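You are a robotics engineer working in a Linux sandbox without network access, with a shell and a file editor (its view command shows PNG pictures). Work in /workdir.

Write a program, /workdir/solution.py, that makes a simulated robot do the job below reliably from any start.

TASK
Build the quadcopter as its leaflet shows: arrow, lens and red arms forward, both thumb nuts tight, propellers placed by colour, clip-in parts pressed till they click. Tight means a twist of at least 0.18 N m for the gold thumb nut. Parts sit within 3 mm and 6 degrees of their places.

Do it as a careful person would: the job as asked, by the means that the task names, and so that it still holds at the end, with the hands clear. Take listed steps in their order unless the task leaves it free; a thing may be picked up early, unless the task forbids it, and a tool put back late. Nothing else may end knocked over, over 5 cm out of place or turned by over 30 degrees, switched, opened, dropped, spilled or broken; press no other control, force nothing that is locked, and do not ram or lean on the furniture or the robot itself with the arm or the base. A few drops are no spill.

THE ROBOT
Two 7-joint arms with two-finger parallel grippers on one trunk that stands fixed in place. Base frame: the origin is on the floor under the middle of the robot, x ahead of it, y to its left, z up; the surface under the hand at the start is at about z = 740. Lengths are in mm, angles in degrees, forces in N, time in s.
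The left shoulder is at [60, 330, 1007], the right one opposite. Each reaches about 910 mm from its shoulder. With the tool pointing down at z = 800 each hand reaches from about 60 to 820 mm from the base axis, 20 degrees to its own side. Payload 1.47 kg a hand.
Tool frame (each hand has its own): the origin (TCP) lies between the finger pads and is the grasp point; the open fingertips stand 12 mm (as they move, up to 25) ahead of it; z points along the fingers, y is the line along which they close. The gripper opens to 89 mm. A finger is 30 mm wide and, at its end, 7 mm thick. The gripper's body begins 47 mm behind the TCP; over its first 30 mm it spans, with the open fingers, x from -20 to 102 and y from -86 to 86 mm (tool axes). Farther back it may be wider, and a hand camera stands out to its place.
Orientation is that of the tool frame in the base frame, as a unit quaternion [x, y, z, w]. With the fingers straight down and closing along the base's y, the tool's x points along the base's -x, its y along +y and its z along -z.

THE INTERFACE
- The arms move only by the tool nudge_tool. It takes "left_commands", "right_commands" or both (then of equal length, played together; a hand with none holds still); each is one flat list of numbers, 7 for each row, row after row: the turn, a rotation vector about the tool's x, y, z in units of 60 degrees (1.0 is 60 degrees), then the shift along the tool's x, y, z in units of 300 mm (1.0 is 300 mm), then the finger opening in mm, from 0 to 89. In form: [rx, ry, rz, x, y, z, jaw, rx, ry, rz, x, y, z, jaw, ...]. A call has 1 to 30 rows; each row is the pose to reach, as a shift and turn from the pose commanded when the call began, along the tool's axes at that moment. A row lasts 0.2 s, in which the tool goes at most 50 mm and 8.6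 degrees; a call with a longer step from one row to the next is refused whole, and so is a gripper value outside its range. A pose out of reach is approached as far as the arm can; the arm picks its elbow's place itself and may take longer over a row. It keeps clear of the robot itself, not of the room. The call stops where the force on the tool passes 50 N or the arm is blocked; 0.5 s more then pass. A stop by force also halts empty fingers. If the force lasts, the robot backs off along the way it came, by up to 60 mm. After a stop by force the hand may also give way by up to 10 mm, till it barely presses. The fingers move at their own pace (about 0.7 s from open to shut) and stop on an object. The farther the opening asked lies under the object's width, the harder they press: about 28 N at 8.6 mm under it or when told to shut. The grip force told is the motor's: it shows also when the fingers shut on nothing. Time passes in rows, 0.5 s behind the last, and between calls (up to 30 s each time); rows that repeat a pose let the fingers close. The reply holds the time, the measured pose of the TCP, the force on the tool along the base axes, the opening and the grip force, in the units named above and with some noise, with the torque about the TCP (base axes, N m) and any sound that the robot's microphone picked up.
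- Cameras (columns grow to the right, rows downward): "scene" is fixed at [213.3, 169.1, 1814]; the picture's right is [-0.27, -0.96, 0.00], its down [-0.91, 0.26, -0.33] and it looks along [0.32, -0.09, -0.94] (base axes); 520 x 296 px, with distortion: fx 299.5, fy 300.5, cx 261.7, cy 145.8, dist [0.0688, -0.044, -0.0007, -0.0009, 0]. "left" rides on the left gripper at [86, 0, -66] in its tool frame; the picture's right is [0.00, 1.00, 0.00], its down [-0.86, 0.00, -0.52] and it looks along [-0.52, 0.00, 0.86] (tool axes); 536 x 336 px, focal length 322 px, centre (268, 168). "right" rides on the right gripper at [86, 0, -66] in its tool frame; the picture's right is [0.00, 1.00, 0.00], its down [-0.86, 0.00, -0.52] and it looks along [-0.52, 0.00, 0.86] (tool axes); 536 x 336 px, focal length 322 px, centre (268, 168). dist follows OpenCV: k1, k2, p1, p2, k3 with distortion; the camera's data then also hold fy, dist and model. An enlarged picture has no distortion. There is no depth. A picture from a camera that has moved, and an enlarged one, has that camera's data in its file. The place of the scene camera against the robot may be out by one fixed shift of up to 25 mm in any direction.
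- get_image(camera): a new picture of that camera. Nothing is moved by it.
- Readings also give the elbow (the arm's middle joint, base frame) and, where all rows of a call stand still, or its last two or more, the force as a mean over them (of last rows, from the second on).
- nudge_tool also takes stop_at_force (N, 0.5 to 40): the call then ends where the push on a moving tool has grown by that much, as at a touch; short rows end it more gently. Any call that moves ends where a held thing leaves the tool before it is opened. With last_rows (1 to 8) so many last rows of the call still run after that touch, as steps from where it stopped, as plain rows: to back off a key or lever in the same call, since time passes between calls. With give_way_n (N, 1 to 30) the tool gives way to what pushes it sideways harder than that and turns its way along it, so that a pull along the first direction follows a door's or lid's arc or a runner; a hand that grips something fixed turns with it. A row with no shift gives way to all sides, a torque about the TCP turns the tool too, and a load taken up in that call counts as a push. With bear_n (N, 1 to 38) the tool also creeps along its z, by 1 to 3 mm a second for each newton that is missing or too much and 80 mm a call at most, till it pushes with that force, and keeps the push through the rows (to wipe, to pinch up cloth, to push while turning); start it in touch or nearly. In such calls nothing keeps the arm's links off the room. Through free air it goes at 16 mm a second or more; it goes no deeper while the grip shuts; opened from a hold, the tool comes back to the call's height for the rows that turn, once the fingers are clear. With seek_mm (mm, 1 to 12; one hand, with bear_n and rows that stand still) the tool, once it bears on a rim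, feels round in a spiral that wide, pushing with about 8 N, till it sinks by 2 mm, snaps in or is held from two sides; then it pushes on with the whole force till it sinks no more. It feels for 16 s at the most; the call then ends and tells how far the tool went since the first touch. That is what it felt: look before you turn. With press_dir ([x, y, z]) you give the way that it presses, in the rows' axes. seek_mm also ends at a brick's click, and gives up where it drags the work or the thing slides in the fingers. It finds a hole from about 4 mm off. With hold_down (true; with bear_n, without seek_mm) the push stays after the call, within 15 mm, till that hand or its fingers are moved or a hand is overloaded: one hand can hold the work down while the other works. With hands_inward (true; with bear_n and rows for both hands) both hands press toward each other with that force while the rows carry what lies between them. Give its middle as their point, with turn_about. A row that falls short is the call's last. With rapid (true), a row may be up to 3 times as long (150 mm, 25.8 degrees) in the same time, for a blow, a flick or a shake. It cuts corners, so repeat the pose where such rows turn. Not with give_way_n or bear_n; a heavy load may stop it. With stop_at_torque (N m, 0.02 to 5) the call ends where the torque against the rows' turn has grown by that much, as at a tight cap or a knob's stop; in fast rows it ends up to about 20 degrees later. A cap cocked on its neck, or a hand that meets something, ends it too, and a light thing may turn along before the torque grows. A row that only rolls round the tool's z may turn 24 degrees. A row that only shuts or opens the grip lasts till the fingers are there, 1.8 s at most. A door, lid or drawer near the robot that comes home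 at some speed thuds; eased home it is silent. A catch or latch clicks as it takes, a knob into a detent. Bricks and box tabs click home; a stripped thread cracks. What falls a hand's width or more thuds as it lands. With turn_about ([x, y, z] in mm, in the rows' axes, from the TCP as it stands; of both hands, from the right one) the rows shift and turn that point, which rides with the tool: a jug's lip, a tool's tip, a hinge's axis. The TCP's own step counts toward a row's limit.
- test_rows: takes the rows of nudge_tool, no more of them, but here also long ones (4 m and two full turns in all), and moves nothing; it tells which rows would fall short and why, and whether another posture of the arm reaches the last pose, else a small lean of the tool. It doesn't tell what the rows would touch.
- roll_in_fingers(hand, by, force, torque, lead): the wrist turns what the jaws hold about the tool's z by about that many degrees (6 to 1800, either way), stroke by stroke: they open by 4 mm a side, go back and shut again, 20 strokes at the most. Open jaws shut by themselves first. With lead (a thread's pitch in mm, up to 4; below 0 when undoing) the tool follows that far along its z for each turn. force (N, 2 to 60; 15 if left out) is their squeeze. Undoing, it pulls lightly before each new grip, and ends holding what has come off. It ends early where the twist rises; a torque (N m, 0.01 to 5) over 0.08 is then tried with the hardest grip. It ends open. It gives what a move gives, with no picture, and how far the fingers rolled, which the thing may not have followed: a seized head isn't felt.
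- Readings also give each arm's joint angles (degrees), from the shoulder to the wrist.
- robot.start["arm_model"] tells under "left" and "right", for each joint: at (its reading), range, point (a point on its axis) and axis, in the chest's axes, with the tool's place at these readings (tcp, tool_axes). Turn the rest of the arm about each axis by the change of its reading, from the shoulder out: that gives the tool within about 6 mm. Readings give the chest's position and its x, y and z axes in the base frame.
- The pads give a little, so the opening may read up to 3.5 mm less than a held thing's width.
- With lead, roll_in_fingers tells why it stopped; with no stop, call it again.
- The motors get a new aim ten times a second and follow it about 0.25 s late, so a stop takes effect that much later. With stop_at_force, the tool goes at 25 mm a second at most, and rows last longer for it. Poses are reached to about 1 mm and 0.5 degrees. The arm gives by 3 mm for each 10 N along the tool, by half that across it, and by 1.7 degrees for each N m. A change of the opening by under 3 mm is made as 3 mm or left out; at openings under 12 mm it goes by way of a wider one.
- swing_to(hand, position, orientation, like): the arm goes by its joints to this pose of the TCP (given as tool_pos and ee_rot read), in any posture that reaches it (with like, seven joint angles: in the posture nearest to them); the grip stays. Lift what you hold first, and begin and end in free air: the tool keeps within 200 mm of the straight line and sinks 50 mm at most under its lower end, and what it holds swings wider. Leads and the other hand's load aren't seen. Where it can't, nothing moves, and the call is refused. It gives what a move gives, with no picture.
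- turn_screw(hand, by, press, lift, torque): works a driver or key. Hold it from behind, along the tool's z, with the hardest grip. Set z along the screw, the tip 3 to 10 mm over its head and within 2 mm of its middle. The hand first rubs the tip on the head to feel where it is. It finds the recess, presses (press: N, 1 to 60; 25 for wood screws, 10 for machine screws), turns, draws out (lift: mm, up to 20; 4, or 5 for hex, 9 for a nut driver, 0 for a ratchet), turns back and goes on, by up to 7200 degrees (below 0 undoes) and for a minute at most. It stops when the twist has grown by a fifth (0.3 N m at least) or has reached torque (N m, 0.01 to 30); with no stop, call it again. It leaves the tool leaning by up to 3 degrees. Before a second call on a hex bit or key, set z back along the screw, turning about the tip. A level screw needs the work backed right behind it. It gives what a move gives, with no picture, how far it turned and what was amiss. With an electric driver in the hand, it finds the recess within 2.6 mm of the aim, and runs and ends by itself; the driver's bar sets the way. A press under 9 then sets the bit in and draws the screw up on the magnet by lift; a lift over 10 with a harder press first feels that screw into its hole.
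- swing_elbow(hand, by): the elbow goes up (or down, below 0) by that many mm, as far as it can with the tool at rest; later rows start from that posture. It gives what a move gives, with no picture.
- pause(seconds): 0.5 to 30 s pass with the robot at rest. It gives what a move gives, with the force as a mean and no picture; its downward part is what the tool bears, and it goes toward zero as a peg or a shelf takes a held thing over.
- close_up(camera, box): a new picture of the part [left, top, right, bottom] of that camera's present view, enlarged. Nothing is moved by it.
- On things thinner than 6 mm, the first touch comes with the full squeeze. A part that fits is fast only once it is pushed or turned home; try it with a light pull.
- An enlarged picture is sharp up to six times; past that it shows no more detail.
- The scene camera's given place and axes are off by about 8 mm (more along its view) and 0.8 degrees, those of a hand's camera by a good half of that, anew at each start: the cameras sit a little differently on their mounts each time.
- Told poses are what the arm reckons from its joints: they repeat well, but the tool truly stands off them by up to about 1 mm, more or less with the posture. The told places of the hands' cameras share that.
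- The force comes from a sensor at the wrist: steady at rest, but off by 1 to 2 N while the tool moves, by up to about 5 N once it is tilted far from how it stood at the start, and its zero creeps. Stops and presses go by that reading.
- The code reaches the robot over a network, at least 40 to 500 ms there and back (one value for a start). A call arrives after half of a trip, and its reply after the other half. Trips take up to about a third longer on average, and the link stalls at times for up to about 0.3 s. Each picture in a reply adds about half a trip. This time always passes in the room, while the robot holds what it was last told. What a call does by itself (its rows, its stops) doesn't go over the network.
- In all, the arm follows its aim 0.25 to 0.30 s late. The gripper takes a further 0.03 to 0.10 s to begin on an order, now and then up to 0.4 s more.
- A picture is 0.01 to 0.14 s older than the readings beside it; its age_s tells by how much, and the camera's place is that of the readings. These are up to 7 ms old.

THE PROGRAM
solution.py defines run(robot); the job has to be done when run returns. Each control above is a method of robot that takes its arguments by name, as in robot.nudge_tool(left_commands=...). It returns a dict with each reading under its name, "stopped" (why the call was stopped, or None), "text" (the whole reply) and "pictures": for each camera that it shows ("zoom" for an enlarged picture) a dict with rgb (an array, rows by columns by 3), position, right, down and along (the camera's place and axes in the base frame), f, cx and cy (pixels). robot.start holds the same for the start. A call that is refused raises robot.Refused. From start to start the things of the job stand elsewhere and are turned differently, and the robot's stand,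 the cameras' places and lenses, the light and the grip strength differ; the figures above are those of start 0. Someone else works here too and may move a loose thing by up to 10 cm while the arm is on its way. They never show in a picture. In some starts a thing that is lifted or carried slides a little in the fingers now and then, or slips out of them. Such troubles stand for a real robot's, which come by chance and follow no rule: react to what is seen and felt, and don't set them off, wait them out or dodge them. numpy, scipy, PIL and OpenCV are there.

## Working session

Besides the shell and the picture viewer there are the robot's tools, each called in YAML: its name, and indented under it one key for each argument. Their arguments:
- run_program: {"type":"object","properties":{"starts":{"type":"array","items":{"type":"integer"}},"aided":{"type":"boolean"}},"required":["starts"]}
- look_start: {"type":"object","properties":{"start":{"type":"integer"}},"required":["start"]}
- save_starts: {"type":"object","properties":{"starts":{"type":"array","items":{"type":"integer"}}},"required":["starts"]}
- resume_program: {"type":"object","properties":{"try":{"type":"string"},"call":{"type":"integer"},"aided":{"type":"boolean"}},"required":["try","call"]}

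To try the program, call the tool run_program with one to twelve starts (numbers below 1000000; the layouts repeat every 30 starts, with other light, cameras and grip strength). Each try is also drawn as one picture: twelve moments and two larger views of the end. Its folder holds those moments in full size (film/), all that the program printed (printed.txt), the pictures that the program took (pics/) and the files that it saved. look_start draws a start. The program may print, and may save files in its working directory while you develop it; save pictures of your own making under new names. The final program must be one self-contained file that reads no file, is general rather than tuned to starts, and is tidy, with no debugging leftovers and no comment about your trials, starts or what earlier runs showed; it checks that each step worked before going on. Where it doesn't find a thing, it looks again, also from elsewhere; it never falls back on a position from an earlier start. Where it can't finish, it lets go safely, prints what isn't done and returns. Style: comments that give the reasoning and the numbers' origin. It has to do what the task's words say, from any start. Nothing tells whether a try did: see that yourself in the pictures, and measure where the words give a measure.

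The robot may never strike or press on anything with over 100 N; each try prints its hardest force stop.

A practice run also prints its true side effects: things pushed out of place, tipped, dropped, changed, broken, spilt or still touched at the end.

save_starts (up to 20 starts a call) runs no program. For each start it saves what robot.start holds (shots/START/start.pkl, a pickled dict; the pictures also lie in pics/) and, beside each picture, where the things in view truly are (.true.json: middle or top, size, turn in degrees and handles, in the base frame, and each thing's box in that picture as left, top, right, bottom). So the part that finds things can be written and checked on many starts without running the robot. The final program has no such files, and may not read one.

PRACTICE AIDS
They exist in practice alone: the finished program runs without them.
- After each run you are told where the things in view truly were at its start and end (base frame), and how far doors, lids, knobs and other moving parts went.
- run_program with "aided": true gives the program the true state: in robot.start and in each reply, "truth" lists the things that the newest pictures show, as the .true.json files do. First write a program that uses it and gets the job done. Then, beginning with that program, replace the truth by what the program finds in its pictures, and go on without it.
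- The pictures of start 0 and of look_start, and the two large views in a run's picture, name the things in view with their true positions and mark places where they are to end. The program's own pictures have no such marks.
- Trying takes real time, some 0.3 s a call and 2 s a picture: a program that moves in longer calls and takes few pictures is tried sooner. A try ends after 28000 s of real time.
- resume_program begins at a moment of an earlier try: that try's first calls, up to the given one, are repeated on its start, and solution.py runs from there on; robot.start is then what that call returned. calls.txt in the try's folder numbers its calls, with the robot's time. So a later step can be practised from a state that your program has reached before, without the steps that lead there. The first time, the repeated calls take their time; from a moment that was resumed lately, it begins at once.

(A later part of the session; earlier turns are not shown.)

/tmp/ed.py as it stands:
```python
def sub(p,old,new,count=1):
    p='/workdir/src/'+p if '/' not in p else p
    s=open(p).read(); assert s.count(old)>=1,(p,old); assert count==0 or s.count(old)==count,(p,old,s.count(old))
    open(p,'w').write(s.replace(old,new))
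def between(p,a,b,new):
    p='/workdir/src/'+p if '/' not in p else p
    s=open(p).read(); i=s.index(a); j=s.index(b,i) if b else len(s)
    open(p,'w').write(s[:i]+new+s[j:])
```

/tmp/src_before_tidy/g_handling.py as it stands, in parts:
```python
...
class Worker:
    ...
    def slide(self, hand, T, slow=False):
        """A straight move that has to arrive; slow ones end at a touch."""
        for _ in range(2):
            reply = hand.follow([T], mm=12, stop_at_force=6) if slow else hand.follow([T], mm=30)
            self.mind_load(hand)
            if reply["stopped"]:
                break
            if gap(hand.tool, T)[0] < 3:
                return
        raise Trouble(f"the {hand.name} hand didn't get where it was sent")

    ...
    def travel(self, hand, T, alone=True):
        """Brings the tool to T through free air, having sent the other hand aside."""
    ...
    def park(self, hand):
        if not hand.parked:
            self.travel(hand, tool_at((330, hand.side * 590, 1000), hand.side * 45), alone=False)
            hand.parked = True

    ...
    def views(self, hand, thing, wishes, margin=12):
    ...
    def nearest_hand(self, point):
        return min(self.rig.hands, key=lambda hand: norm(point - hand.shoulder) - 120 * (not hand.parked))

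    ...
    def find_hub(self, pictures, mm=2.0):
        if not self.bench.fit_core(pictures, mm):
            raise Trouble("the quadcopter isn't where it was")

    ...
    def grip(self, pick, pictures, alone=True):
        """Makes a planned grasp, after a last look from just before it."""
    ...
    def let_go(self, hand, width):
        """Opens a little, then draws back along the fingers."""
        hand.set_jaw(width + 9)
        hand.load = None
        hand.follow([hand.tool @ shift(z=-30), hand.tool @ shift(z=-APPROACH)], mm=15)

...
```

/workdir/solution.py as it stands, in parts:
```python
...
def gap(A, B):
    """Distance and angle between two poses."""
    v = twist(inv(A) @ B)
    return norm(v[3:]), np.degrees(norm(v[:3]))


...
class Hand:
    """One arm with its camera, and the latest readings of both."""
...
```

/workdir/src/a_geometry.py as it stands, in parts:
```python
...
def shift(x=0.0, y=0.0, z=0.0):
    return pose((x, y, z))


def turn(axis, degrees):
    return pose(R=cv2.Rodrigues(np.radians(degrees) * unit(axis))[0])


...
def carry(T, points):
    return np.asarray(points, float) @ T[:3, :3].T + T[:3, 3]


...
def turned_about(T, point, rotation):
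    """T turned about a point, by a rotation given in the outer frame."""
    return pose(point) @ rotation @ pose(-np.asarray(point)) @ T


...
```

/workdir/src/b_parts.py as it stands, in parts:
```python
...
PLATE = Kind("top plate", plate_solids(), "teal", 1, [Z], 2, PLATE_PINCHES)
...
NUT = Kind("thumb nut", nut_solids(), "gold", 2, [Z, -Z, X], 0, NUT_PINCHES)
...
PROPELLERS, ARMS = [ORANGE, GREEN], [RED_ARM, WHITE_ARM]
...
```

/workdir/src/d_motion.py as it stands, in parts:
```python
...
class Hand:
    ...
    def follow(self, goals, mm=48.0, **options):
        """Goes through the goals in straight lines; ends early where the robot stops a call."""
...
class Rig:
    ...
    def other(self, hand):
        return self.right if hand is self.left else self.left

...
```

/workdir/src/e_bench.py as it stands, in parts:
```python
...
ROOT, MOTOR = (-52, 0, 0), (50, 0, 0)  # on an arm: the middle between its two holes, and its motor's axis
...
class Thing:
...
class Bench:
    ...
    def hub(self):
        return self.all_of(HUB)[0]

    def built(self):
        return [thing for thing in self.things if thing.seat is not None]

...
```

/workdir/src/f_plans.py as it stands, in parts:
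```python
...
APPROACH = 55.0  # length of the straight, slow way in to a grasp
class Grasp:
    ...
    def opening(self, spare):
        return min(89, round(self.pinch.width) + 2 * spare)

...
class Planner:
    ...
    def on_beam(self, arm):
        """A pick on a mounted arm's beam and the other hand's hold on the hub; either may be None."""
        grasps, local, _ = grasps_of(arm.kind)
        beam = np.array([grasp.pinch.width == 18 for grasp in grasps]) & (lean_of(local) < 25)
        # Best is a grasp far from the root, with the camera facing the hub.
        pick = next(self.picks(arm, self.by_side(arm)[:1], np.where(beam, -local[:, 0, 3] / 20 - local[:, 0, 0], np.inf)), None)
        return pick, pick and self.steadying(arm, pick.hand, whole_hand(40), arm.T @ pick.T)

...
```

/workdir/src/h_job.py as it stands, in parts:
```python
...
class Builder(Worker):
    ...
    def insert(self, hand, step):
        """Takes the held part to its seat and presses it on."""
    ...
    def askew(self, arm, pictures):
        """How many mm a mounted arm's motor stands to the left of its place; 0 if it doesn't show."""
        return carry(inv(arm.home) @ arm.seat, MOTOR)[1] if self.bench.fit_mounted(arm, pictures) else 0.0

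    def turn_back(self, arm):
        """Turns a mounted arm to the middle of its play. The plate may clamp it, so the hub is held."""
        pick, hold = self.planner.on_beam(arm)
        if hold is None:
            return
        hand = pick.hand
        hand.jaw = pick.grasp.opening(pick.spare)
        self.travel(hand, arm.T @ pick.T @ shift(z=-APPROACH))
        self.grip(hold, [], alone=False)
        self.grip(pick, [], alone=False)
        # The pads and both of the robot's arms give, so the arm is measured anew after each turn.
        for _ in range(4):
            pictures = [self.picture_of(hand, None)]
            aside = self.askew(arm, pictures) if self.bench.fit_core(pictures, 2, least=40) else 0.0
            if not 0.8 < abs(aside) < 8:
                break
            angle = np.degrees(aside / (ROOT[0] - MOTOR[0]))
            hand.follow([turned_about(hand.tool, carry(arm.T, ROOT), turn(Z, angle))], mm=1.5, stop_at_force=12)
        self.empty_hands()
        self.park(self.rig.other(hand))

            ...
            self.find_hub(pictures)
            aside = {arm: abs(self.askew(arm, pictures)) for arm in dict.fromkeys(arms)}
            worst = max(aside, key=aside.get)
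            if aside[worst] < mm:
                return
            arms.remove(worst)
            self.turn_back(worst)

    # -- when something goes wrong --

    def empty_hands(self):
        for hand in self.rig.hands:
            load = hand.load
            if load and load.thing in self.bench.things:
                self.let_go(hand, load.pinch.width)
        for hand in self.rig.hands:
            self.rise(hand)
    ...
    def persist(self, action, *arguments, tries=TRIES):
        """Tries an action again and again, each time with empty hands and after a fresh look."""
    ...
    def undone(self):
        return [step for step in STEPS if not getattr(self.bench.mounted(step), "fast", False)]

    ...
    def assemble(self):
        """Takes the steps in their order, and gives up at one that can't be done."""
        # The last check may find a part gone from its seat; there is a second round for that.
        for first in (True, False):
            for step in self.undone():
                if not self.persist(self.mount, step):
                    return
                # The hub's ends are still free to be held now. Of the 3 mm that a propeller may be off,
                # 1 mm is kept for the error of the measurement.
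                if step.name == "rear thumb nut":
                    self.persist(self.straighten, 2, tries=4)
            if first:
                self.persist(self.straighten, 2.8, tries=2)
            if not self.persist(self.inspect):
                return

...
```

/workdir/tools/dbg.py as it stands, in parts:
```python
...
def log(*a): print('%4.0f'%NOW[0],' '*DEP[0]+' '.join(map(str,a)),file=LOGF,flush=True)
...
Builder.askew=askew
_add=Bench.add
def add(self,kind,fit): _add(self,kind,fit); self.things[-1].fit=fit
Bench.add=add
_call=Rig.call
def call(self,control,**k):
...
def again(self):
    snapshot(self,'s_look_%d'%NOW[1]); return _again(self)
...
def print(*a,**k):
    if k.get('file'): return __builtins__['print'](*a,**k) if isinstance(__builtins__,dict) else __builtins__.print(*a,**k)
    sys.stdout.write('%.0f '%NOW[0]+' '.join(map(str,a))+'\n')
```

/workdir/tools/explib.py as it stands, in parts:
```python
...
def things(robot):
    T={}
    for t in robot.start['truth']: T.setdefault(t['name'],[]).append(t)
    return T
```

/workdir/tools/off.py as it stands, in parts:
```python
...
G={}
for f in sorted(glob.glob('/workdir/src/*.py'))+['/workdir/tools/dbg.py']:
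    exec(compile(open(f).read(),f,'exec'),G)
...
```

```bash
cd /workdir; cp -r src /tmp/src_before_straighten; python3 - <<'E'
import sys; sys.path.insert(0,'tools')
from ed import sub, between
f='src/h_job.py'
s=open(f).read()
a=s.index('    def turn_back(self, arm):'); b=s.index('    # -- when something goes wrong --')
s=s[:a]+'''    def turn_back(self, arm, mm):
        """Swings a mounted arm's motor that far to the right. The hub is held where there is room for that."""
        pick, hold = self.planner.on_beam(arm)
        if pick is None:
            return
        hand = pick.hand
        hand.jaw = pick.grasp.opening(pick.spare)
        self.travel(hand, arm.T @ pick.T @ shift(z=-APPROACH))
        if hold:
            self.grip(hold, [], alone=False)
        self.grip(pick, [], alone=False)
        angle = np.degrees(mm / (ROOT[0] - MOTOR[0]))
        hand.follow([turned_about(hand.tool, carry(arm.T, ROOT), turn(Z, angle))], mm=1.5, stop_at_force=12)
        self.let_go(hand, pick.grasp.pinch.width)
        self.empty_hands()
        self.park(self.rig.other(hand))

    def straighten(self):
        """The arms have play on their pins, and each nudge to the hub works them askew. Each gets three tries."""
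        bench = self.bench
        # A propeller may be 3 mm off, and is measured to 0.6 mm. Two tight nuts may clamp an arm
        # for good, so until then another millimetre is kept in hand.
        limit = 1.4 if any(step.kind is NUT for step in self.undone()) else 2.4
        arms = [thing for thing in bench.built() if thing.kind in ARMS]
        tries, lost, worst = 3 * arms, dict.fromkeys(arms, 0.0), None
        while tries:
            pictures = self.views(self.nearest_hand(bench.hub.middle), bench.hub, [(340, -90, 10), (340, 90, 10)], 110)
            self.find_hub(pictures)
            aside = {arm: self.askew(arm, pictures) for arm in arms}
            if worst:
                # What a turn left undone went into the give of pads and joints, and will do so again.
                lost[worst] += aside[worst]
            worst = max(tries, key=lambda arm: abs(aside[arm]))
            if abs(aside[worst]) < limit:
                return
            tries.remove(worst)
            self.turn_back(worst, aside[worst] + lost[worst])

'''+s[b:]
a=s.index("                # The hub's ends are still free"); b=s.index("            if not self.persist(self.inspect):")
s=s[:a]+'''                if step.kind in (PLATE, NUT) or not self.undone():
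                    self.persist(self.straighten, tries=3)
'''+s[b:]
s=s.replace("        for first in (True, False):\n            for step in self.undone():","        for _ in range(2):\n            for step in self.undone():")
open(f,'w').write(s)
E
grep -n "def assemble" -A16 src/h_job.py; grep -n "def let_go" -A22 src/g_handling.py; grep -n "def core" -A16 src/e_bench.py; grep -n "def as_board" -B3 -A40 src/e_bench.py; grep -n "def add" -A4 src/e_bench.py
```

```text
450:    def assemble(self):
451-        """Takes the steps in their order, and gives up at one that can't be done."""
452-        # The last check may find a part gone from its seat; there is a second round for that.
453-        for _ in range(2):
454-            for step in self.undone():
455-                if not self.persist(self.mount, step):
456-                    return
457-                if step.kind in (PLATE, NUT) or not self.undone():
458-                    self.persist(self.straighten, tries=3)
459-            if not self.persist(self.inspect):
460-                return
461-
462-    def stand_back(self):
463-        self.ready = False  # no more surveys
464-        self.empty_hands()
465-        for hand in self.rig.hands:
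466-            self.park(hand)
318:    def let_go(self, hand, width):
319-        """Opens a little, then draws back along the fingers."""
320-        hand.set_jaw(width + 9)
321-        hand.load = None
322-        hand.follow([hand.tool @ shift(z=-30), hand.tool @ shift(z=-APPROACH)], mm=15)
323-
324-    def put_down(self, hand, T):
325-        """Lowers the held thing until it touches down at T, and leaves it there."""
326-        load = hand.load
327-        goal = T @ inv(load.T)
328-        self.travel(hand, shift(z=60) @ goal)
329-        # The last stretch is the slowest, since the fingertips may be the first to meet the hard bench.
330-        near, low = shift(z=10) @ goal, shift(z=-6) @ goal
331-        hand.nudge(hand.line(hand.tool, near, 8) + hand.line(near, low, 2.5), stop_at_force=3.5)
332-        load.thing.T = hand.tool @ load.T
333-        self.mind_load(hand)
334-        if hand.tool[2, 3] - goal[2, 3] > 12 and not load.astray:
335-            load.astray = True
336-            self.bench.kept_free.append(load.thing.body)
337-            raise Trouble(f"something lies where the {load.thing.kind.name} was to be put down")
338-        self.bench.things.append(load.thing)
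339-        self.let_go(hand, hand.opening)
340-
59:    def core(self):
60-        """The hub and what can't turn on it, as one kind, and the things that it is made of."""
61-        things = [thing for thing in self.built() if thing.kind not in ARMS + PROPELLERS + [NUT]]
62-        if things != self.assembled[1]:
63-            solids = [(colour, carry(thing.seat, points)) for thing in things for colour, points in thing.kind.shape.solids]
64-            self.assembled = Kind("quadcopter", solids, "teal", 1, [Z], 1), things
65-        return self.assembled
66-
67-    def move_hub(self, T):
68-        for thing in self.built():
69-            thing.T = T @ thing.seat
70-
71-    def perched(self, thing):
72-        """Whether a loose part lies on the quadcopter or against it."""
73-        return thing.seat is None and room(*thing.body, [other.body for other in self.built()]) < 3
74-
75-    def neighbours(self, thing):
182-    def add(self, kind, fit):
183-        self.things.append(Thing(kind, fit.T))
184-
185:    def as_board(self, kind, T, pictures):
186-        """The fit of a board near T; None if the other board fits better there.
187-
188-        They differ by no more than 10 mm in width, which a board that is free to rise or tilt would make up for.
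189-        """
190-        # The outline doesn't tell the ends apart: the rails and the mast's holder are at the end away from the robot.
191-        T = pose((*T[:2, 3], self.level)) @ turn(Z, (heading(T[:3, 0]) + 90) % 180 - 90)
192-        fits = {board: fit_pose(board.shape, T, pictures, stiffness((0.05, 0.05, 3), (8, 8, 0.2)), (12, 7, 4, 2, 1))
193-                for board in BOARDS}
194-        return fits[kind] if fits[kind].merit >= max(fit.merit for fit in fits.values()) else None
195-
196-    def missing(self):
197-        return [kind for kind in PARTS if len(self.all_of(kind)) < kind.count]
198-
199-    def fit_core(self, pictures, mm, least=100):
200-        """Finds the hub by all that is fixed on it. It stands flat on the bench: only its place and heading are open.
201-
202-        Tells whether least mm of its outline were found; None if too little of it is in view to say.
203-        """
204-        kind, things = self.core()
205-        for picture in pictures:
206-            picture.blockers = self.hiders(*things)
207-        T = pose((*self.hub.T[:2, 3], self.level)) @ turn(Z, heading(self.hub.T[:3, 0]))
208-        fit = fit_pose(kind.shape, T, pictures, stiffness((0.25, 0.25, mm), (mm, mm, 0.8)), (2 * mm, mm, 1, 0.7))
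209-        if fit.share > 0.35 and fit.matched > least:
210-            self.move_hub(fit.T)
211-            return True
212-        return False if fit.expected > least / 0.35 else None
213-
214-    def fit_mounted(self, thing, pictures):
215-        """Measures one built part by itself: the top plate has 0.5 mm of play, and an arm 3 degrees."""
216-        for picture in pictures:
217-            picture.blockers = self.hiders(thing)
218-        turns, mm = (2, 1.5) if thing.kind in ARMS else (0.6, 0.7)
219-        prior = stiffness((0.3, 0.3, turns), (mm, mm, 0.3), thing.anchor)
220-        fit = fit_pose(thing.kind.shape, thing.T, pictures, prior, (4 * mm, 2 * mm, 1, 0.7))
221-        if fit.share > 0.35 and thing.kind is HUB:
222-            self.move_hub(fit.T)
223-        elif fit.share > 0.35:
224-            thing.T, thing.seat = fit.T, inv(self.hub.T) @ fit.T
225-        return fit.share > 0.35
182:    def add(self, kind, fit):
183-        self.things.append(Thing(kind, fit.T))
184-
185-    def as_board(self, kind, T, pictures):
186-        """The fit of a board near T; None if the other board fits better there.
```

```bash
cd /workdir; sed -n 1,229p src/g_handling.py
```

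```text
# ---------------------------------------------------------------------------
# Moving about, looking and handling
# ---------------------------------------------------------------------------
EMPTY = 0.7  # fingers shut on nothing read less than this; on a blade, the thinnest thing, they read 1.5


class Load:
    """A thing in the fingers: its pose in the tool frame, and the pinch by which it is held."""

    def __init__(self, thing, T, pinch, opening):
        self.thing, self.T, self.pinch, self.opening = thing, T, pinch, opening
        self.share = 0.0  # how well it fitted in the last picture
        self.astray = False  # whether it may sit quite otherwise than it is thought to


class Worker:
    def __init__(self, robot):
        self.rig, self.bench = Rig(robot), Bench()
        self.planner = Planner(self.rig, self.bench)
        self.ready = False  # whether the cameras are calibrated and the bench is surveyed
        self.attempt = 0  # how often the present action has gone wrong
        self.means = [(self.planner.shove, self.shove), (self.planner.tow, self.tow), (self.planner.drag, self.drag)]

    # -- moving about --

    def carried(self, hand):
        bodies = [(whole_hand(round(max(hand.opening, hand.jaw))), np.eye(4))]
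        return bodies + ([(hand.load.thing.kind.shape, hand.load.T)] if hand.load else [])

    def mind_load(self, hand):
        """Tells from the opening whether the load is still held as it was taken."""
        load = hand.load
        if load is None:
            return
        changed = not load.astray and abs(hand.opening - load.opening) > 3.5 and abs(hand.opening - load.pinch.width) > 2.5
        if changed:
            # Fingers that have just lost a wide part take a moment to shut.
            self.rig.call("pause", seconds=1)
        if hand.opening < EMPTY:
            hand.load = None
            raise Trouble(f"the {load.thing.kind.name} slipped out of the fingers")
        if changed:
            load.astray = True
            raise Trouble(f"the {load.thing.kind.name} has turned over between the fingers")

    def height(self, hand, T):
        return min(lowest(shape, T @ local) for shape, local in self.carried(hand)) - self.bench.level

    def slide(self, hand, T, slow=False):
        """A straight move that has to arrive; slow ones end at a touch."""
        for _ in range(2):
            reply = hand.follow([T], mm=12, stop_at_force=6) if slow else hand.follow([T], mm=30)
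            self.mind_load(hand)
            if reply["stopped"]:
                break
            if gap(hand.tool, T)[0] < 3:
                return
        raise Trouble(f"the {hand.name} hand didn't get where it was sent")

    def rise(self, hand):
        if self.height(hand, hand.tool) < CLEAR - 15:
            high = self.planner.above(hand, hand.tool, self.carried(hand))
            inward = unit((hand.shoulder - hand.tool[:3, 3]) * (1, 1, 0))
            hand.follow([high[0] if high else pose(CLEAR * (Z + 0.3 * inward)) @ hand.tool], mm=35)
            self.mind_load(hand)

    def swings_clear(self, hand, start, end):
        bodies = self.carried(hand)
        low = min(CLEAR - 20, self.height(hand, hand.arm.forward(start)[0]) - 5)
        for share in np.linspace(0, 1, 13)[1:-1]:
            T = hand.arm.forward(start + (end - start) * share)[0]
            if self.height(hand, T) < low or any(self.bench.behind(shape, T @ local) < 5 for shape, local in bodies):
                return False
        return True

    def swing(self, hand, T, joints):
        """By the joints to a pose in free air: at once, or else by way of a high pose near the robot."""
        between = []
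        for share in (0.5, 0, 1):
            bearing = hand.arm.bearing(hand.tool) * (1 - share) + hand.arm.bearing(T) * share
            roll = np.clip(hand.roll(hand.tool) * (1 - share) + hand.roll(T) * share, -150, 150)
            between.append(tool_at(hand.shoulder + carry(turn(Z, bearing), (460, 0, 10)), bearing + roll))
        for route in ([], between[:1], between[1:]):
            stops = [(P, hand.arm.posture(P)) for P in route] + [(T, joints)]
            postures = [hand.joints] + [posture for _, posture in stops]
            if all(self.swings_clear(hand, a, b) for a, b in zip(postures, postures[1:])):
                try:
                    for P, posture in stops:
                        if hand.swing_to(P, posture)["stopped"]:
                            self.mind_load(hand)
                            raise Trouble(f"the {hand.name} arm was stopped on its way")
                    return
                except self.rig.robot.Refused:
                    continue
        raise Trouble(f"the {hand.name} arm found no way")

    def travel(self, hand, T, alone=True):
        """Brings the tool to T through free air, having sent the other hand aside."""
        if alone:
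            self.park(self.rig.other(hand))
        hand.parked = False
        high = self.planner.above(hand, T, self.carried(hand))
        if high is None:
            raise Trouble(f"a pose is out of the {hand.name} hand's reach")
        self.rise(hand)
        self.swing(hand, *high)
        self.mind_load(hand)
        if self.height(hand, T) < CLEAR - 1 or hand.jaw and abs(hand.opening - hand.jaw) > 3:
            self.slide(hand, T)

    def park(self, hand):
        if not hand.parked:
            self.travel(hand, tool_at((330, hand.side * 590, 1000), hand.side * 45), alone=False)
            hand.parked = True

    # -- looking --

    def viewpoints(self, hand, target, wishes):
        """For each wished (distance, roll, pitch) of the camera, the nearest pose that the hand can take."""
        # Each new attempt looks from other sides, in case glare or a shadow was to blame.
        bodies, poses, aside = self.carried(hand), [], (0, 25, -25)[self.attempt % 3]
        changes = sorted(((d, r, p) for d in (0, 50, 110) for r in range(-180, 180, 30) for p in (0, -12, 12, 25)),
                         key=lambda c: c[0] / 2 + abs(c[1]) / 2 + abs(c[2]))
        for distance, roll, pitch in wishes:
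            for d, r, p in changes:
                T = viewpoint(target, distance + d, heading(target - hand.shoulder) + roll + aside + r, pitch + p)
                if (self.height(hand, T) > CLEAR - 1 and all(gap(T, other)[1] > 20 for other in poses)
                        and self.planner.above(hand, T, bodies)):
                    poses.append(T)
                    break
        return poses

    def picture_of(self, hand, points, *subjects):
        picture = hand.picture(points)
        picture.blockers = self.bench.hiders(*subjects)
        if hand.load and hand.load.thing not in subjects:
            picture.hands.append((hand.load.thing.kind.shape, picture.tool @ hand.load.T))
        return picture

    def views(self, hand, thing, wishes, margin=12):
        points = np.vstack([carry(thing.T, thing.kind.shape.points) + margin * v for v in (X, -X, Y, -Y)])
        pictures = []
        for T in self.viewpoints(hand, thing.middle, wishes):
            self.travel(hand, T)
            pictures.append(self.picture_of(hand, points, thing))
        if not pictures:
            raise Trouble(f"the {hand.name} camera can't get near the {thing.kind.name}")
        return pictures

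    def nearest_hand(self, point):
        return min(self.rig.hands, key=lambda hand: norm(point - hand.shoulder) - 120 * (not hand.parked))

    def overview(self, spots, distance=430):
        """Pictures from straight above these spots."""
        pictures = {hand: [] for hand in self.rig.hands}
        for x, y in spots:
            target = np.array([x, y, self.bench.level])
            hand = self.rig.left if y > 0 else self.rig.right
            for T in self.viewpoints(hand, target, [(distance, -heading(target - hand.shoulder), 0)]):
                self.travel(hand, T)
                pictures[hand].append(hand.picture())
        return pictures

    def find_hub(self, pictures, mm=2.0):
        if not self.bench.fit_core(pictures, mm):
            raise Trouble("the quadcopter isn't where it was")

    def locate(self, thing, hand):
        """A close look at a loose thing from two sides. Forgets it where it isn't there."""
        kind, bench = thing.kind, self.bench
        distance = 175 + 0.5 * kind.shape.radius
        pictures = self.views(hand, thing, [(distance, -45, 22), (distance, 45, 38)])
        fit = fit_pose(kind.shape, thing.T, pictures, stiffness(6, 5), (5, 3, 1.5, 1))
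        if fit.share < 0.65 or len(kind.rests) > 1 and kind not in ARMS:
            floor, perched = max(bench.floor(thing.middle), lowest(kind.shape, thing.T) - 3), bench.perched(thing)
            other = bench.seek(kind, pictures, thing.middle, 25, floor, bench.masked(pictures[0], kind, perched, thing), perched)
            fit = other if other and other.merit > fit.merit else fit
        if kind in TWINS:
            twins = [fit_pose(kind.shape, fit.T @ twin, pictures, stiffness(6, 5), (2, 1.5, 1)) for twin in TWINS[kind]]
            fit = max(twins, key=lambda twin: twin.merit)
        if kind is BATTERY and abs(fit.T[2, 2]) > 0.7:
            # Only its label tells its top from its underside.
            over = turned_about(np.eye(4), kind.shape.middle, turn(Y, 180))
            upright = fit.T if fit.T[2, 2] > 0 else fit.T @ over
            fit.T = upright if printed(upright @ shift(z=kind.shape.high[2]), pictures) else upright @ over
        if fit.share < 0.42 or fit.matched < 3 * kind.shape.radius or bench.mere_edge(kind, fit):
            if not thing.seen:
                bench.duds.append((kind, thing.middle))
            bench.things.remove(thing)
            raise Trouble(f"the {kind.name} isn't where it was seen")
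        thing.T, thing.seen = fit.T, True
        return pictures

    # -- handling --

    def close_on(self, hand, thing, grasp):
        """Shuts the fingers, which draws the part to their middle."""
        pinch = grasp.pinch
        hand.set_jaw(0)
        if not pinch.width - 4.5 < hand.opening < pinch.width + 4.5 or hand.opening < EMPTY:
            return False
        T = inv(hand.tool) @ thing.T
        middle, across = carry(T, pinch.middle), T[:3, :3] @ pinch.across
        T = shift(y=-middle[1]) @ turned_about(T, middle, swing(across, Y * np.sign(across[1])))
        hand.load = Load(thing, T, pinch, hand.opening)
        return True

    def check_load(self, hand, picture=None):
        """Measures how the held part sits in the fingers; it may have slid or turned between the pads."""
        load, shape = hand.load, hand.load.thing.kind.shape
        self.mind_load(hand)
        picture = picture or hand.picture(carry(hand.tool @ load.T, shape.points))
        picture.blockers = self.bench.hiders(load.thing)
        # The pads leave a part free along x and z and about y, and hold it in the other ways.
        prior = stiffness((1.2, 2.5, 1.2), (1.2, 0.5, 1.2), load.pinch.middle, load.T[:3, :3]) / (1 if load.pinch.firm else 9)
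        fit = near = fit_pose(shape, picture.tool @ load.T, [picture], prior, (2.5, 1.5, 1, 0.7))
        # One picture tells depth poorly, so a part is taken to have slid far only where that fits much better.
        if fit.share < max(0.5, 0.7 * load.share):
            middle = carry(load.T, load.pinch.middle)
            for x, z, angle in itertools.product((0, -5, 5), (0, -4, 4), (0, -14, 14)):
                T = picture.tool @ shift(x, 0, z) @ turned_about(load.T, middle, turn(Y, angle))
                other = fit_pose(shape, T, [picture], prior / 4, (4, 2.5, 1.5, 0.7))
                fit = other if other.merit > max(fit.merit, 1.5 * near.merit) else fit
        if fit.share > 0.35:
            load.T, load.share = inv(picture.tool) @ fit.T, fit.share
        return fit.share > 0.35
```

```bash
cd /workdir; sed -n 120,184p src/e_bench.py; grep -n "\.add(" src/*.py
```

```text
                    spans = y[foot], (eye[1] + (y - eye[1]) * share)[foot]
                    sides = max(span.min() for span in spans), min(span.max() for span in spans)
                    wedge = [(front + back, side, self.level + up) for side in sides
                             for back, up in ((0, 0), (85, 280), (250, 0), (250, 280))]
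                    self.leaflets.append((Shape([("paper", wedge)]), np.eye(4)))

    def find_foreign(self, pictures):
        """Notes where the bench ends or other people's things stand."""
        for picture in pictures:
            odd = (picture.likeness("bench") < 0.5) & (cover(picture, picture.hands + self.bodies(), 14) == 0)
            odd = cv2.morphologyEx(odd.astype(np.uint8), cv2.MORPH_OPEN, np.ones((3, 3), np.uint8))
            pixels = 4 * np.argwhere(odd[::4, ::4])[:, ::-1]
            self.foreign = np.vstack([self.foreign, picture.on_level(pixels, self.level)[:, :2]])
        x, y = self.foreign.T
        self.edge = max(BENCH_EDGE, np.percentile(x[(x < 280) & (np.abs(y) < 420)], 97))

    def masked(self, picture, kind, perched, *but):
        """For each colour of a kind, the pixels that known things account for.

        A part that is perched on them shows wherever its colour isn't theirs.
        """
        known = self.bodies() if kind in BOARDS else self.leaflets + ([] if perched else self.hiders(*but))
        mask, under = cover(picture, picture.hands, 10) | cover(picture, known, 2), self.hiders(*but) if perched else []
        return {colour: mask | cover(picture, under, 2, [colour]) for colour in {*kind.keys, *kind.shape.colours}}

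    def seek(self, kind, pictures, spot, radius, floor, hidden, perched):
        """The best fit of a kind round a spot, lying on that floor or perched on other things; or None."""
        pixel = pictures[0].project(spot)[0]
        top = max([0] + [carry(T, shape.points)[:, 2].max() for shape, T in self.hiders()
                         if perched and shape.clearance(carry(inv(T), [spot]))[0] < kind.shape.radius])
        places = [(spot, floor)] + [(pictures[0].on_level(pixel, self.level + up + 15), self.level + up)
                                    for up in PERCHES if self.level + up < top + 6]
        fits = [recognise(kind, pictures, place, radius, height, kind.tumbles if perched else kind.rests, hidden)
                for place, height in places]
        return max(filter(None, fits), key=lambda fit: fit.merit, default=None)

    def take_stock(self, pictures, kinds, least=0.4, together=True, perched=False):
        """Seeks all that is missing of these kinds, and takes fits in which at least that share of the outline shows.

        Pictures agree, and are used together, only once the cameras are calibrated.
        """
        for kind in kinds:
            tried, fits = [], []
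            while len(self.all_of(kind)) < kind.count:
                for picture in pictures:
                    picture.blockers = self.hiders()
                for picture in pictures:
                    hidden = self.masked(picture, kind, perched)
                    for spot in spots_of(kind, picture, hidden, self.level + 4):
                        done = any(norm(spot - old) < (3 if seen is picture else 12 * good) for old, seen, good in tried)
                        if done or not self.holds(spot):
                            continue
                        views = [picture] + [other for other in pictures
                                             if together and other is not picture and other.shows(other.project(spot)[0], 5)]
                        fit = self.seek(kind, views, spot, max(20, 0.8 * kind.shape.radius), self.floor(spot), hidden, perched)
                        tried.append((spot, picture, bool(fit and fit.share > 0.7)))
                        fits.append(self.as_board(kind, fit.T, views) if fit and kind in BOARDS else fit)
                fits = [fit for fit in fits if fit and self.believable(kind, fit, least)]
                if not fits:
                    break
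                self.add(kind, max(fits, key=lambda fit: fit.merit))

    def add(self, kind, fit):
        self.things.append(Thing(kind, fit.T))

src/e_bench.py:180:                self.add(kind, max(fits, key=lambda fit: fit.merit))
src/f_plans.py:387:                tried.add(alike)
```

```bash
cd /workdir; python3 - <<'E'
import sys; sys.path.insert(0,'tools')
from ed import sub
sub('src/e_bench.py','''                self.add(kind, max(fits, key=lambda fit: fit.merit))

    def add(self, kind, fit):
        self.things.append(Thing(kind, fit.T))
''','''                self.things.append(Thing(kind, max(fits, key=lambda fit: fit.merit).T))
''')
sub('tools/dbg.py','''_add=Bench.add
def add(self,kind,fit): _add(self,kind,fit); self.things[-1].fit=fit
Bench.add=add
''','''_follow=Hand.follow
def follow(self,goals,mm=48.0,**k):
    f0=self.force; r=_follow(self,goals,mm,**k)
    if k.get('stop_at_force')==12: log('TURNED F',self.force-f0,'torque',r[self.name+'_torque'],'short %.1f'%gap(self.tool,goals[-1])[0])
    return r
Hand.follow=follow
''')
E
grep -n "Bench.add\|\.add(" tools/*.py | head; python3 tools/build.py && python3 tools/lint.py; python3 tools/build.py tools/dbg.py; cd /tmp/chk; python3 -c "exec(open('/workdir/solution.py').read()); print('ok')"; cat log.txt
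```

```text
tools/drop.py:6:        DROPPED.add(step)
tools/fuzz.py:8:        STATE['done'].add(step); rng=STATE['rng']; t=hand.load.thing; b=self.bench; k=t.kind
tools/lint.py:9:            used.add(s.get_name())
2624 lines
unused ['run']
2770 lines
0 ok
```

run_program:
  starts: [254,265,223,225]

```text
start 254: the program ran to its end; ended at 1064 s after 696 calls; force stops 0; side effects: none; picture: runs/037_start254/film.png
truly, at the start (base frame, mm): quadcopter hub plate middle [674.0, 154.0, 764.0], turned 26.0 degrees; red motor arm middle [418.0, 243.0, 766.0], turned -147.0 degrees; red motor arm middle [684.0, 405.0, 779.0], turned 86.0 degrees; white motor arm middle [628.0, 409.0, 779.0], turned 86.0 degrees; white motor arm middle [740.0, 401.0, 779.0], turned 86.0 degrees; top plate middle [873.0, 413.0, 762.0], turned 35.0 degrees; orange push-on propeller middle [518.0, -201.0, 761.0], turned 1.0 degrees; green push-on propeller middle [618.0, -199.0, 761.0], turned 1.0 degrees; orange push-on propeller middle [668.0, -198.0, 761.0], turned 1.0 degrees; green push-on propeller middle [568.0, -200.0, 761.0], turned 1.0 degrees; flight controller middle [771.0, -376.0, 748.0], turned -176.0 degrees; gold thumb nut middle [742.0, -145.0, 759.0], turned -142.0 degrees; gold thumb nut middle [807.0, -278.0, 759.0], turned -179.0 degrees; clip-in battery middle [528.0, -25.0, 753.0], turned 90.0 degrees; nose camera middle [655.0, -43.0, 755.0], turned 63.0 degrees; gps mast middle [702.0, -407.0, 762.0], turned 89.0 degrees
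truly, at the end (base frame, mm): quadcopter hub plate middle [419.0, 24.0, 764.0], turned 14.0 degrees; red motor arm middle [470.0, 106.0, 771.0], turned 59.0 degrees; red motor arm middle [336.0, 71.0, 771.0], turned 149.0 degrees; white motor arm middle [370.0, -64.0, 771.0], turned -120.0 degrees; white motor arm middle [504.0, -28.0, 771.0], turned -31.0 degrees; top plate middle [420.0, 21.0, 780.0], turned -166.0 degrees; orange push-on propeller middle [518.0, -201.0, 761.0], turned 1.0 degrees; green push-on propeller middle [618.0, -199.0, 761.0], turned 1.0 degrees; orange push-on propeller middle [668.0, -198.0, 761.0], turned 1.0 degrees; green push-on propeller middle [568.0, -200.0, 761.0], turned 1.0 degrees; gold thumb nut middle [404.0, -339.0, 751.0], turned -173.0 degrees; gold thumb nut middle [807.0, -278.0, 759.0], turned -179.0 degrees; clip-in battery middle [383.0, -240.0, 753.0], turned 91.0 degrees; nose camera middle [655.0, -43.0, 755.0], turned 63.0 degrees; gps mast middle [702.0, -407.0, 762.0], turned 89.0 degrees; spares box right front ear middle [436.0, -734.0, 741.0], turned to -0.0 degrees (shut 90.0, open 0.0)
truly, parts that move: spares box right front ear turns from 90 (shut) to 0 (open) degrees: -0 at the start, -0 to -0 on the way, -0 at the end
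367 Trouble: the top plate slipped out of the fingers.
455 Trouble: something is in the way of the front thumb nut.
512 Trouble: something is in the way of the front thumb nut.
565 Trouble: something is in the way of the front thumb nut.
618 Trouble: something is in the way of the front thumb nut.
671 Trouble: something is in the way of the front thumb nut.
723 Trouble: something is in the way of the front thumb nut.
779 Trouble: something is in the way of the front thumb nut.
831 Trouble: something is in the way of the front thumb nut.
887 Trouble: something is in the way of the front thumb nut.
940 Trouble: something is in the way of the front thumb nut.
997 Trouble: something is in the way of the front thumb nut.
1050 Trouble: something is in the way of the front thumb nut.
1064 Not done: front thumb nut, rear thumb nut, battery, GPS mast, nose camera, front right propeller, rear left propeller, front left propeller, rear right propeller.

start 265: the program ran to its end; ended at 1028 s after 468 calls; force stops 0; side effects: quad camera is still touched; picture: runs/037_start265/film.png
truly, at the start (base frame, mm): quadcopter hub plate middle [489.0, -97.0, 764.0], turned -91.0 degrees; red motor arm middle [490.0, 274.0, 771.0], turned -20.0 degrees; red motor arm middle [651.0, 248.0, 779.0], turned 85.0 degrees; white motor arm middle [595.0, 253.0, 779.0], turned 85.0 degrees; white motor arm middle [707.0, 243.0, 779.0], turned 85.0 degrees; top plate middle [863.0, 300.0, 756.0], turned 63.0 degrees; orange push-on propeller middle [450.0, -438.0, 749.0], turned -87.0 degrees; green push-on propeller middle [623.0, -385.0, 755.0], turned -177.0 degrees; orange push-on propeller middle [657.0, -375.0, 761.0], turned 0.0 degrees; green push-on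 propeller middle [557.0, -375.0, 761.0], turned 0.0 degrees; flight controller middle [706.0, -129.0, 748.0], turned 34.0 degrees; gold thumb nut middle [702.0, -411.0, 759.0], turned -5.0 degrees; gold thumb nut middle [657.0, -538.0, 751.0], turned 141.0 degrees; clip-in battery middle [675.0, -30.0, 753.0], turned 153.0 degrees; nose camera middle [877.0, -336.0, 755.0], turned -150.0 degrees; gps mast middle [878.0, -513.0, 762.0], turned 34.0 degrees
truly, at the end (base frame, mm): quadcopter hub plate middle [419.0, 5.0, 764.0], turned 0.0 degrees; red motor arm middle [488.0, 71.0, 771.0], turned 45.0 degrees; red motor arm middle [350.0, 72.0, 771.0], turned 135.0 degrees; white motor arm middle [351.0, -68.0, 771.0], turned -134.0 degrees; white motor arm middle [489.0, -67.0, 771.0], turned -44.0 degrees; top plate middle [419.0, 2.0, 780.0], turned 0.0 degrees; orange push-on propeller middle [450.0, -438.0, 749.0], turned -87.0 degrees; green push-on propeller middle [623.0, -385.0, 755.0], turned -177.0 degrees; orange push-on propeller middle [657.0, -375.0, 761.0], turned 0.0 degrees; green push-on propeller middle [557.0, -375.0, 761.0], turned 0.0 degrees; gold thumb nut middle [419.0, 58.0, 787.0], turned 0.0 degrees; gold thumb nut middle [419.0, -54.0, 787.0], turned -112.0 degrees; clip-in battery middle [419.0, 2.0, 789.0], turned -180.0 degrees; nose camera middle [877.0, -337.0, 870.0], turned -149.0 degrees; gps mast middle [419.0, -85.0, 794.0], turned 34.0 degrees; propeller board middle [647.0, -375.0, 754.0], turned -90.0 degrees
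truly, parts that move: spares box inner wall turns from 90 (shut) to 0 (open) degrees: -0 at the start, -0 to -0 on the way, -0 at the end
162 Trouble: the flight controller slipped out of the fingers.
1027 Trouble: the right arm found no way.
1027 Trouble: the right arm found no way.
1027 Trouble: the right arm found no way.
1027 Trouble: the right arm found no way.
1027 Trouble: the right arm found no way.
1027 Trouble: the right arm found no way.
1027 Trouble: the right arm found no way.
1027 Trouble: the right arm found no way.
1027 Trouble: the right arm found no way.
1027 Trouble: the right arm found no way.
1027 Trouble: the right arm found no way.
1027 Trouble: the right arm found no way.
1027 Trouble: the right arm found no way.
1027 Trouble: the right arm found no way.
1027 Trouble: the right arm found no way.
1027 Trouble: the right arm found no way.
1027 Trouble: the right arm found no way.
1027 Trouble: the right arm found no way.
1027 Trouble: the right arm found no way.
1027 Trouble: the right arm found no way.
1027 Trouble: the right arm found no way.
1027 Trouble: the right arm found no way.
1027 Trouble: the right arm found no way.
1027 Trouble: the right arm found no way.
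1027 Not done: nose camera, front right propeller, rear left propeller, front left propeller, rear right propeller.

start 223: the program ran to its end; ended at 1722 s after 795 calls; force stops 0; side effects: none; picture: runs/037_start223/film.png
truly, at the start (base frame, mm): quadcopter hub plate middle [604.0, 101.0, 764.0], turned 97.0 degrees; red motor arm middle [329.0, 284.0, 766.0], turned 97.0 degrees; red motor arm middle [635.0, 391.0, 779.0], turned 87.0 degrees; white motor arm middle [573.0, 442.0, 773.0], turned -101.0 degrees; white motor arm middle [616.0, 225.0, 766.0], turned -10.0 degrees; top plate middle [776.0, 444.0, 759.0], turned 160.0 degrees; orange push-on propeller middle [491.0, -118.0, 749.0], turned 23.0 degrees; green push-on propeller middle [607.0, -225.0, 761.0], turned 0.0 degrees; orange push-on propeller middle [657.0, -225.0, 761.0], turned 0.0 degrees; green push-on propeller middle [557.0, -225.0, 761.0], turned 0.0 degrees; flight controller middle [365.0, 101.0, 748.0], turned -72.0 degrees; gold thumb nut middle [712.0, -227.0, 759.0], turned 90.0 degrees; gold thumb nut middle [754.0, -290.0, 759.0], turned 41.0 degrees; clip-in battery middle [712.0, -396.0, 753.0], turned -90.0 degrees; nose camera middle [798.0, -384.0, 755.0], turned -112.0 degrees; gps mast middle [863.0, -258.0, 762.0], turned 74.0 degrees
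truly, at the end (base frame, mm): quadcopter hub plate middle [339.0, -76.0, 764.0], turned 1.0 degrees; red motor arm middle [407.0, -8.0, 771.0], turned 46.0 degrees; red motor arm middle [269.0, -10.0, 771.0], turned 135.0 degrees; white motor arm middle [409.0, -147.0, 771.0], turned -44.0 degrees; white motor arm middle [270.0, -149.0, 771.0], turned -134.0 degrees; top plate middle [339.0, -79.0, 780.0], turned 1.0 degrees; orange push-on propeller middle [234.0, -187.0, 799.0], turned -135.0 degrees; green push-on propeller middle [232.0, 26.0, 799.0], turned -43.0 degrees; orange push-on propeller middle [443.0, 29.0, 799.0], turned -134.0 degrees; green push-on propeller middle [446.0, -184.0, 799.0], turned -45.0 degrees; flight controller middle [339.0, -79.0, 759.0], turned 1.0 degrees; gold thumb nut middle [338.0, -23.0, 787.0], turned 81.0 degrees; gold thumb nut middle [339.0, -135.0, 787.0], turned 56.0 degrees; clip-in battery middle [339.0, -79.0, 790.0], turned 1.0 degrees; nose camera middle [338.0, 16.0, 766.0], turned 0.0 degrees; gps mast middle [340.0, -166.0, 794.0], turned -16.0 degrees
231 Trouble: the red arm has shifted in the fingers.
1162 Trouble: the nose camera slipped out of the fingers.
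1222 Trouble: the nose camera has turned over between the fingers.
1324 Trouble: the nose camera slipped out of the fingers.
1722 The quadcopter is built.

start 225: the program ran to its end; ended at 1666 s after 878 calls; force stops 0; side effects: none; picture: runs/037_start225/film.png
truly, at the start (base frame, mm): quadcopter hub plate middle [670.0, 155.0, 764.0], turned 6.0 degrees; red motor arm middle [397.0, 246.0, 766.0], turned -117.0 degrees; red motor arm middle [685.0, 353.0, 776.0], turned -109.0 degrees; white motor arm middle [639.0, 425.0, 779.0], turned 79.0 degrees; white motor arm middle [750.0, 404.0, 779.0], turned 79.0 degrees; top plate middle [890.0, 457.0, 757.0], turned -138.0 degrees; orange push-on propeller middle [429.0, -87.0, 748.0], turned 97.0 degrees; green push-on propeller middle [591.0, -74.0, 755.0], turned -167.0 degrees; orange push-on propeller middle [636.0, -127.0, 761.0], turned -2.0 degrees; green push-on propeller middle [536.0, -124.0, 761.0], turned -2.0 degrees; flight controller middle [868.0, -359.0, 748.0], turned -63.0 degrees; gold thumb nut middle [697.0, -102.0, 759.0], turned -163.0 degrees; gold thumb nut middle [706.0, -216.0, 759.0], turned -28.0 degrees; clip-in battery middle [622.0, -300.0, 753.0], turned 69.0 degrees; nose camera middle [805.0, -262.0, 755.0], turned -119.0 degrees; gps mast middle [415.0, -239.0, 762.0], turned -89.0 degrees
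truly, at the end (base frame, mm): quadcopter hub plate middle [396.0, 101.0, 764.0], turned 3.0 degrees; red motor arm middle [463.0, 171.0, 771.0], turned 48.0 degrees; red motor arm middle [324.0, 165.0, 771.0], turned 137.0 degrees; white motor arm middle [330.0, 26.0, 771.0], turned -133.0 degrees; white motor arm middle [468.0, 31.0, 771.0], turned -44.0 degrees; top plate middle [396.0, 98.0, 780.0], turned -177.0 degrees; orange push-on propeller middle [497.0, 209.0, 799.0], turned -132.0 degrees; green push-on propeller middle [505.0, -5.0, 799.0], turned -44.0 degrees; orange push-on propeller middle [294.0, -12.0, 799.0], turned 47.0 degrees; green push-on propeller middle [286.0, 200.0, 799.0], turned -37.0 degrees; gold thumb nut middle [394.0, 154.0, 787.0], turned -165.0 degrees; gold thumb nut middle [399.0, 42.0, 787.0], turned -47.0 degrees; clip-in battery middle [396.0, 98.0, 790.0], turned -177.0 degrees; nose camera middle [392.0, 193.0, 766.0], turned 3.0 degrees; gps mast middle [400.0, 11.0, 794.0], turned -40.0 degrees; spares box right front ear middle [436.0, -734.0, 741.0], turned to -0.0 degrees (shut 90.0, open 0.0)
truly, parts that move: spares box right front ear turns from 90 (shut) to 0 (open) degrees: -0 at the start, -0 to -0 on the way, -0 at the end
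1226 Trouble: the battery no longer lies as it did.
1666 The quadcopter is built.
```

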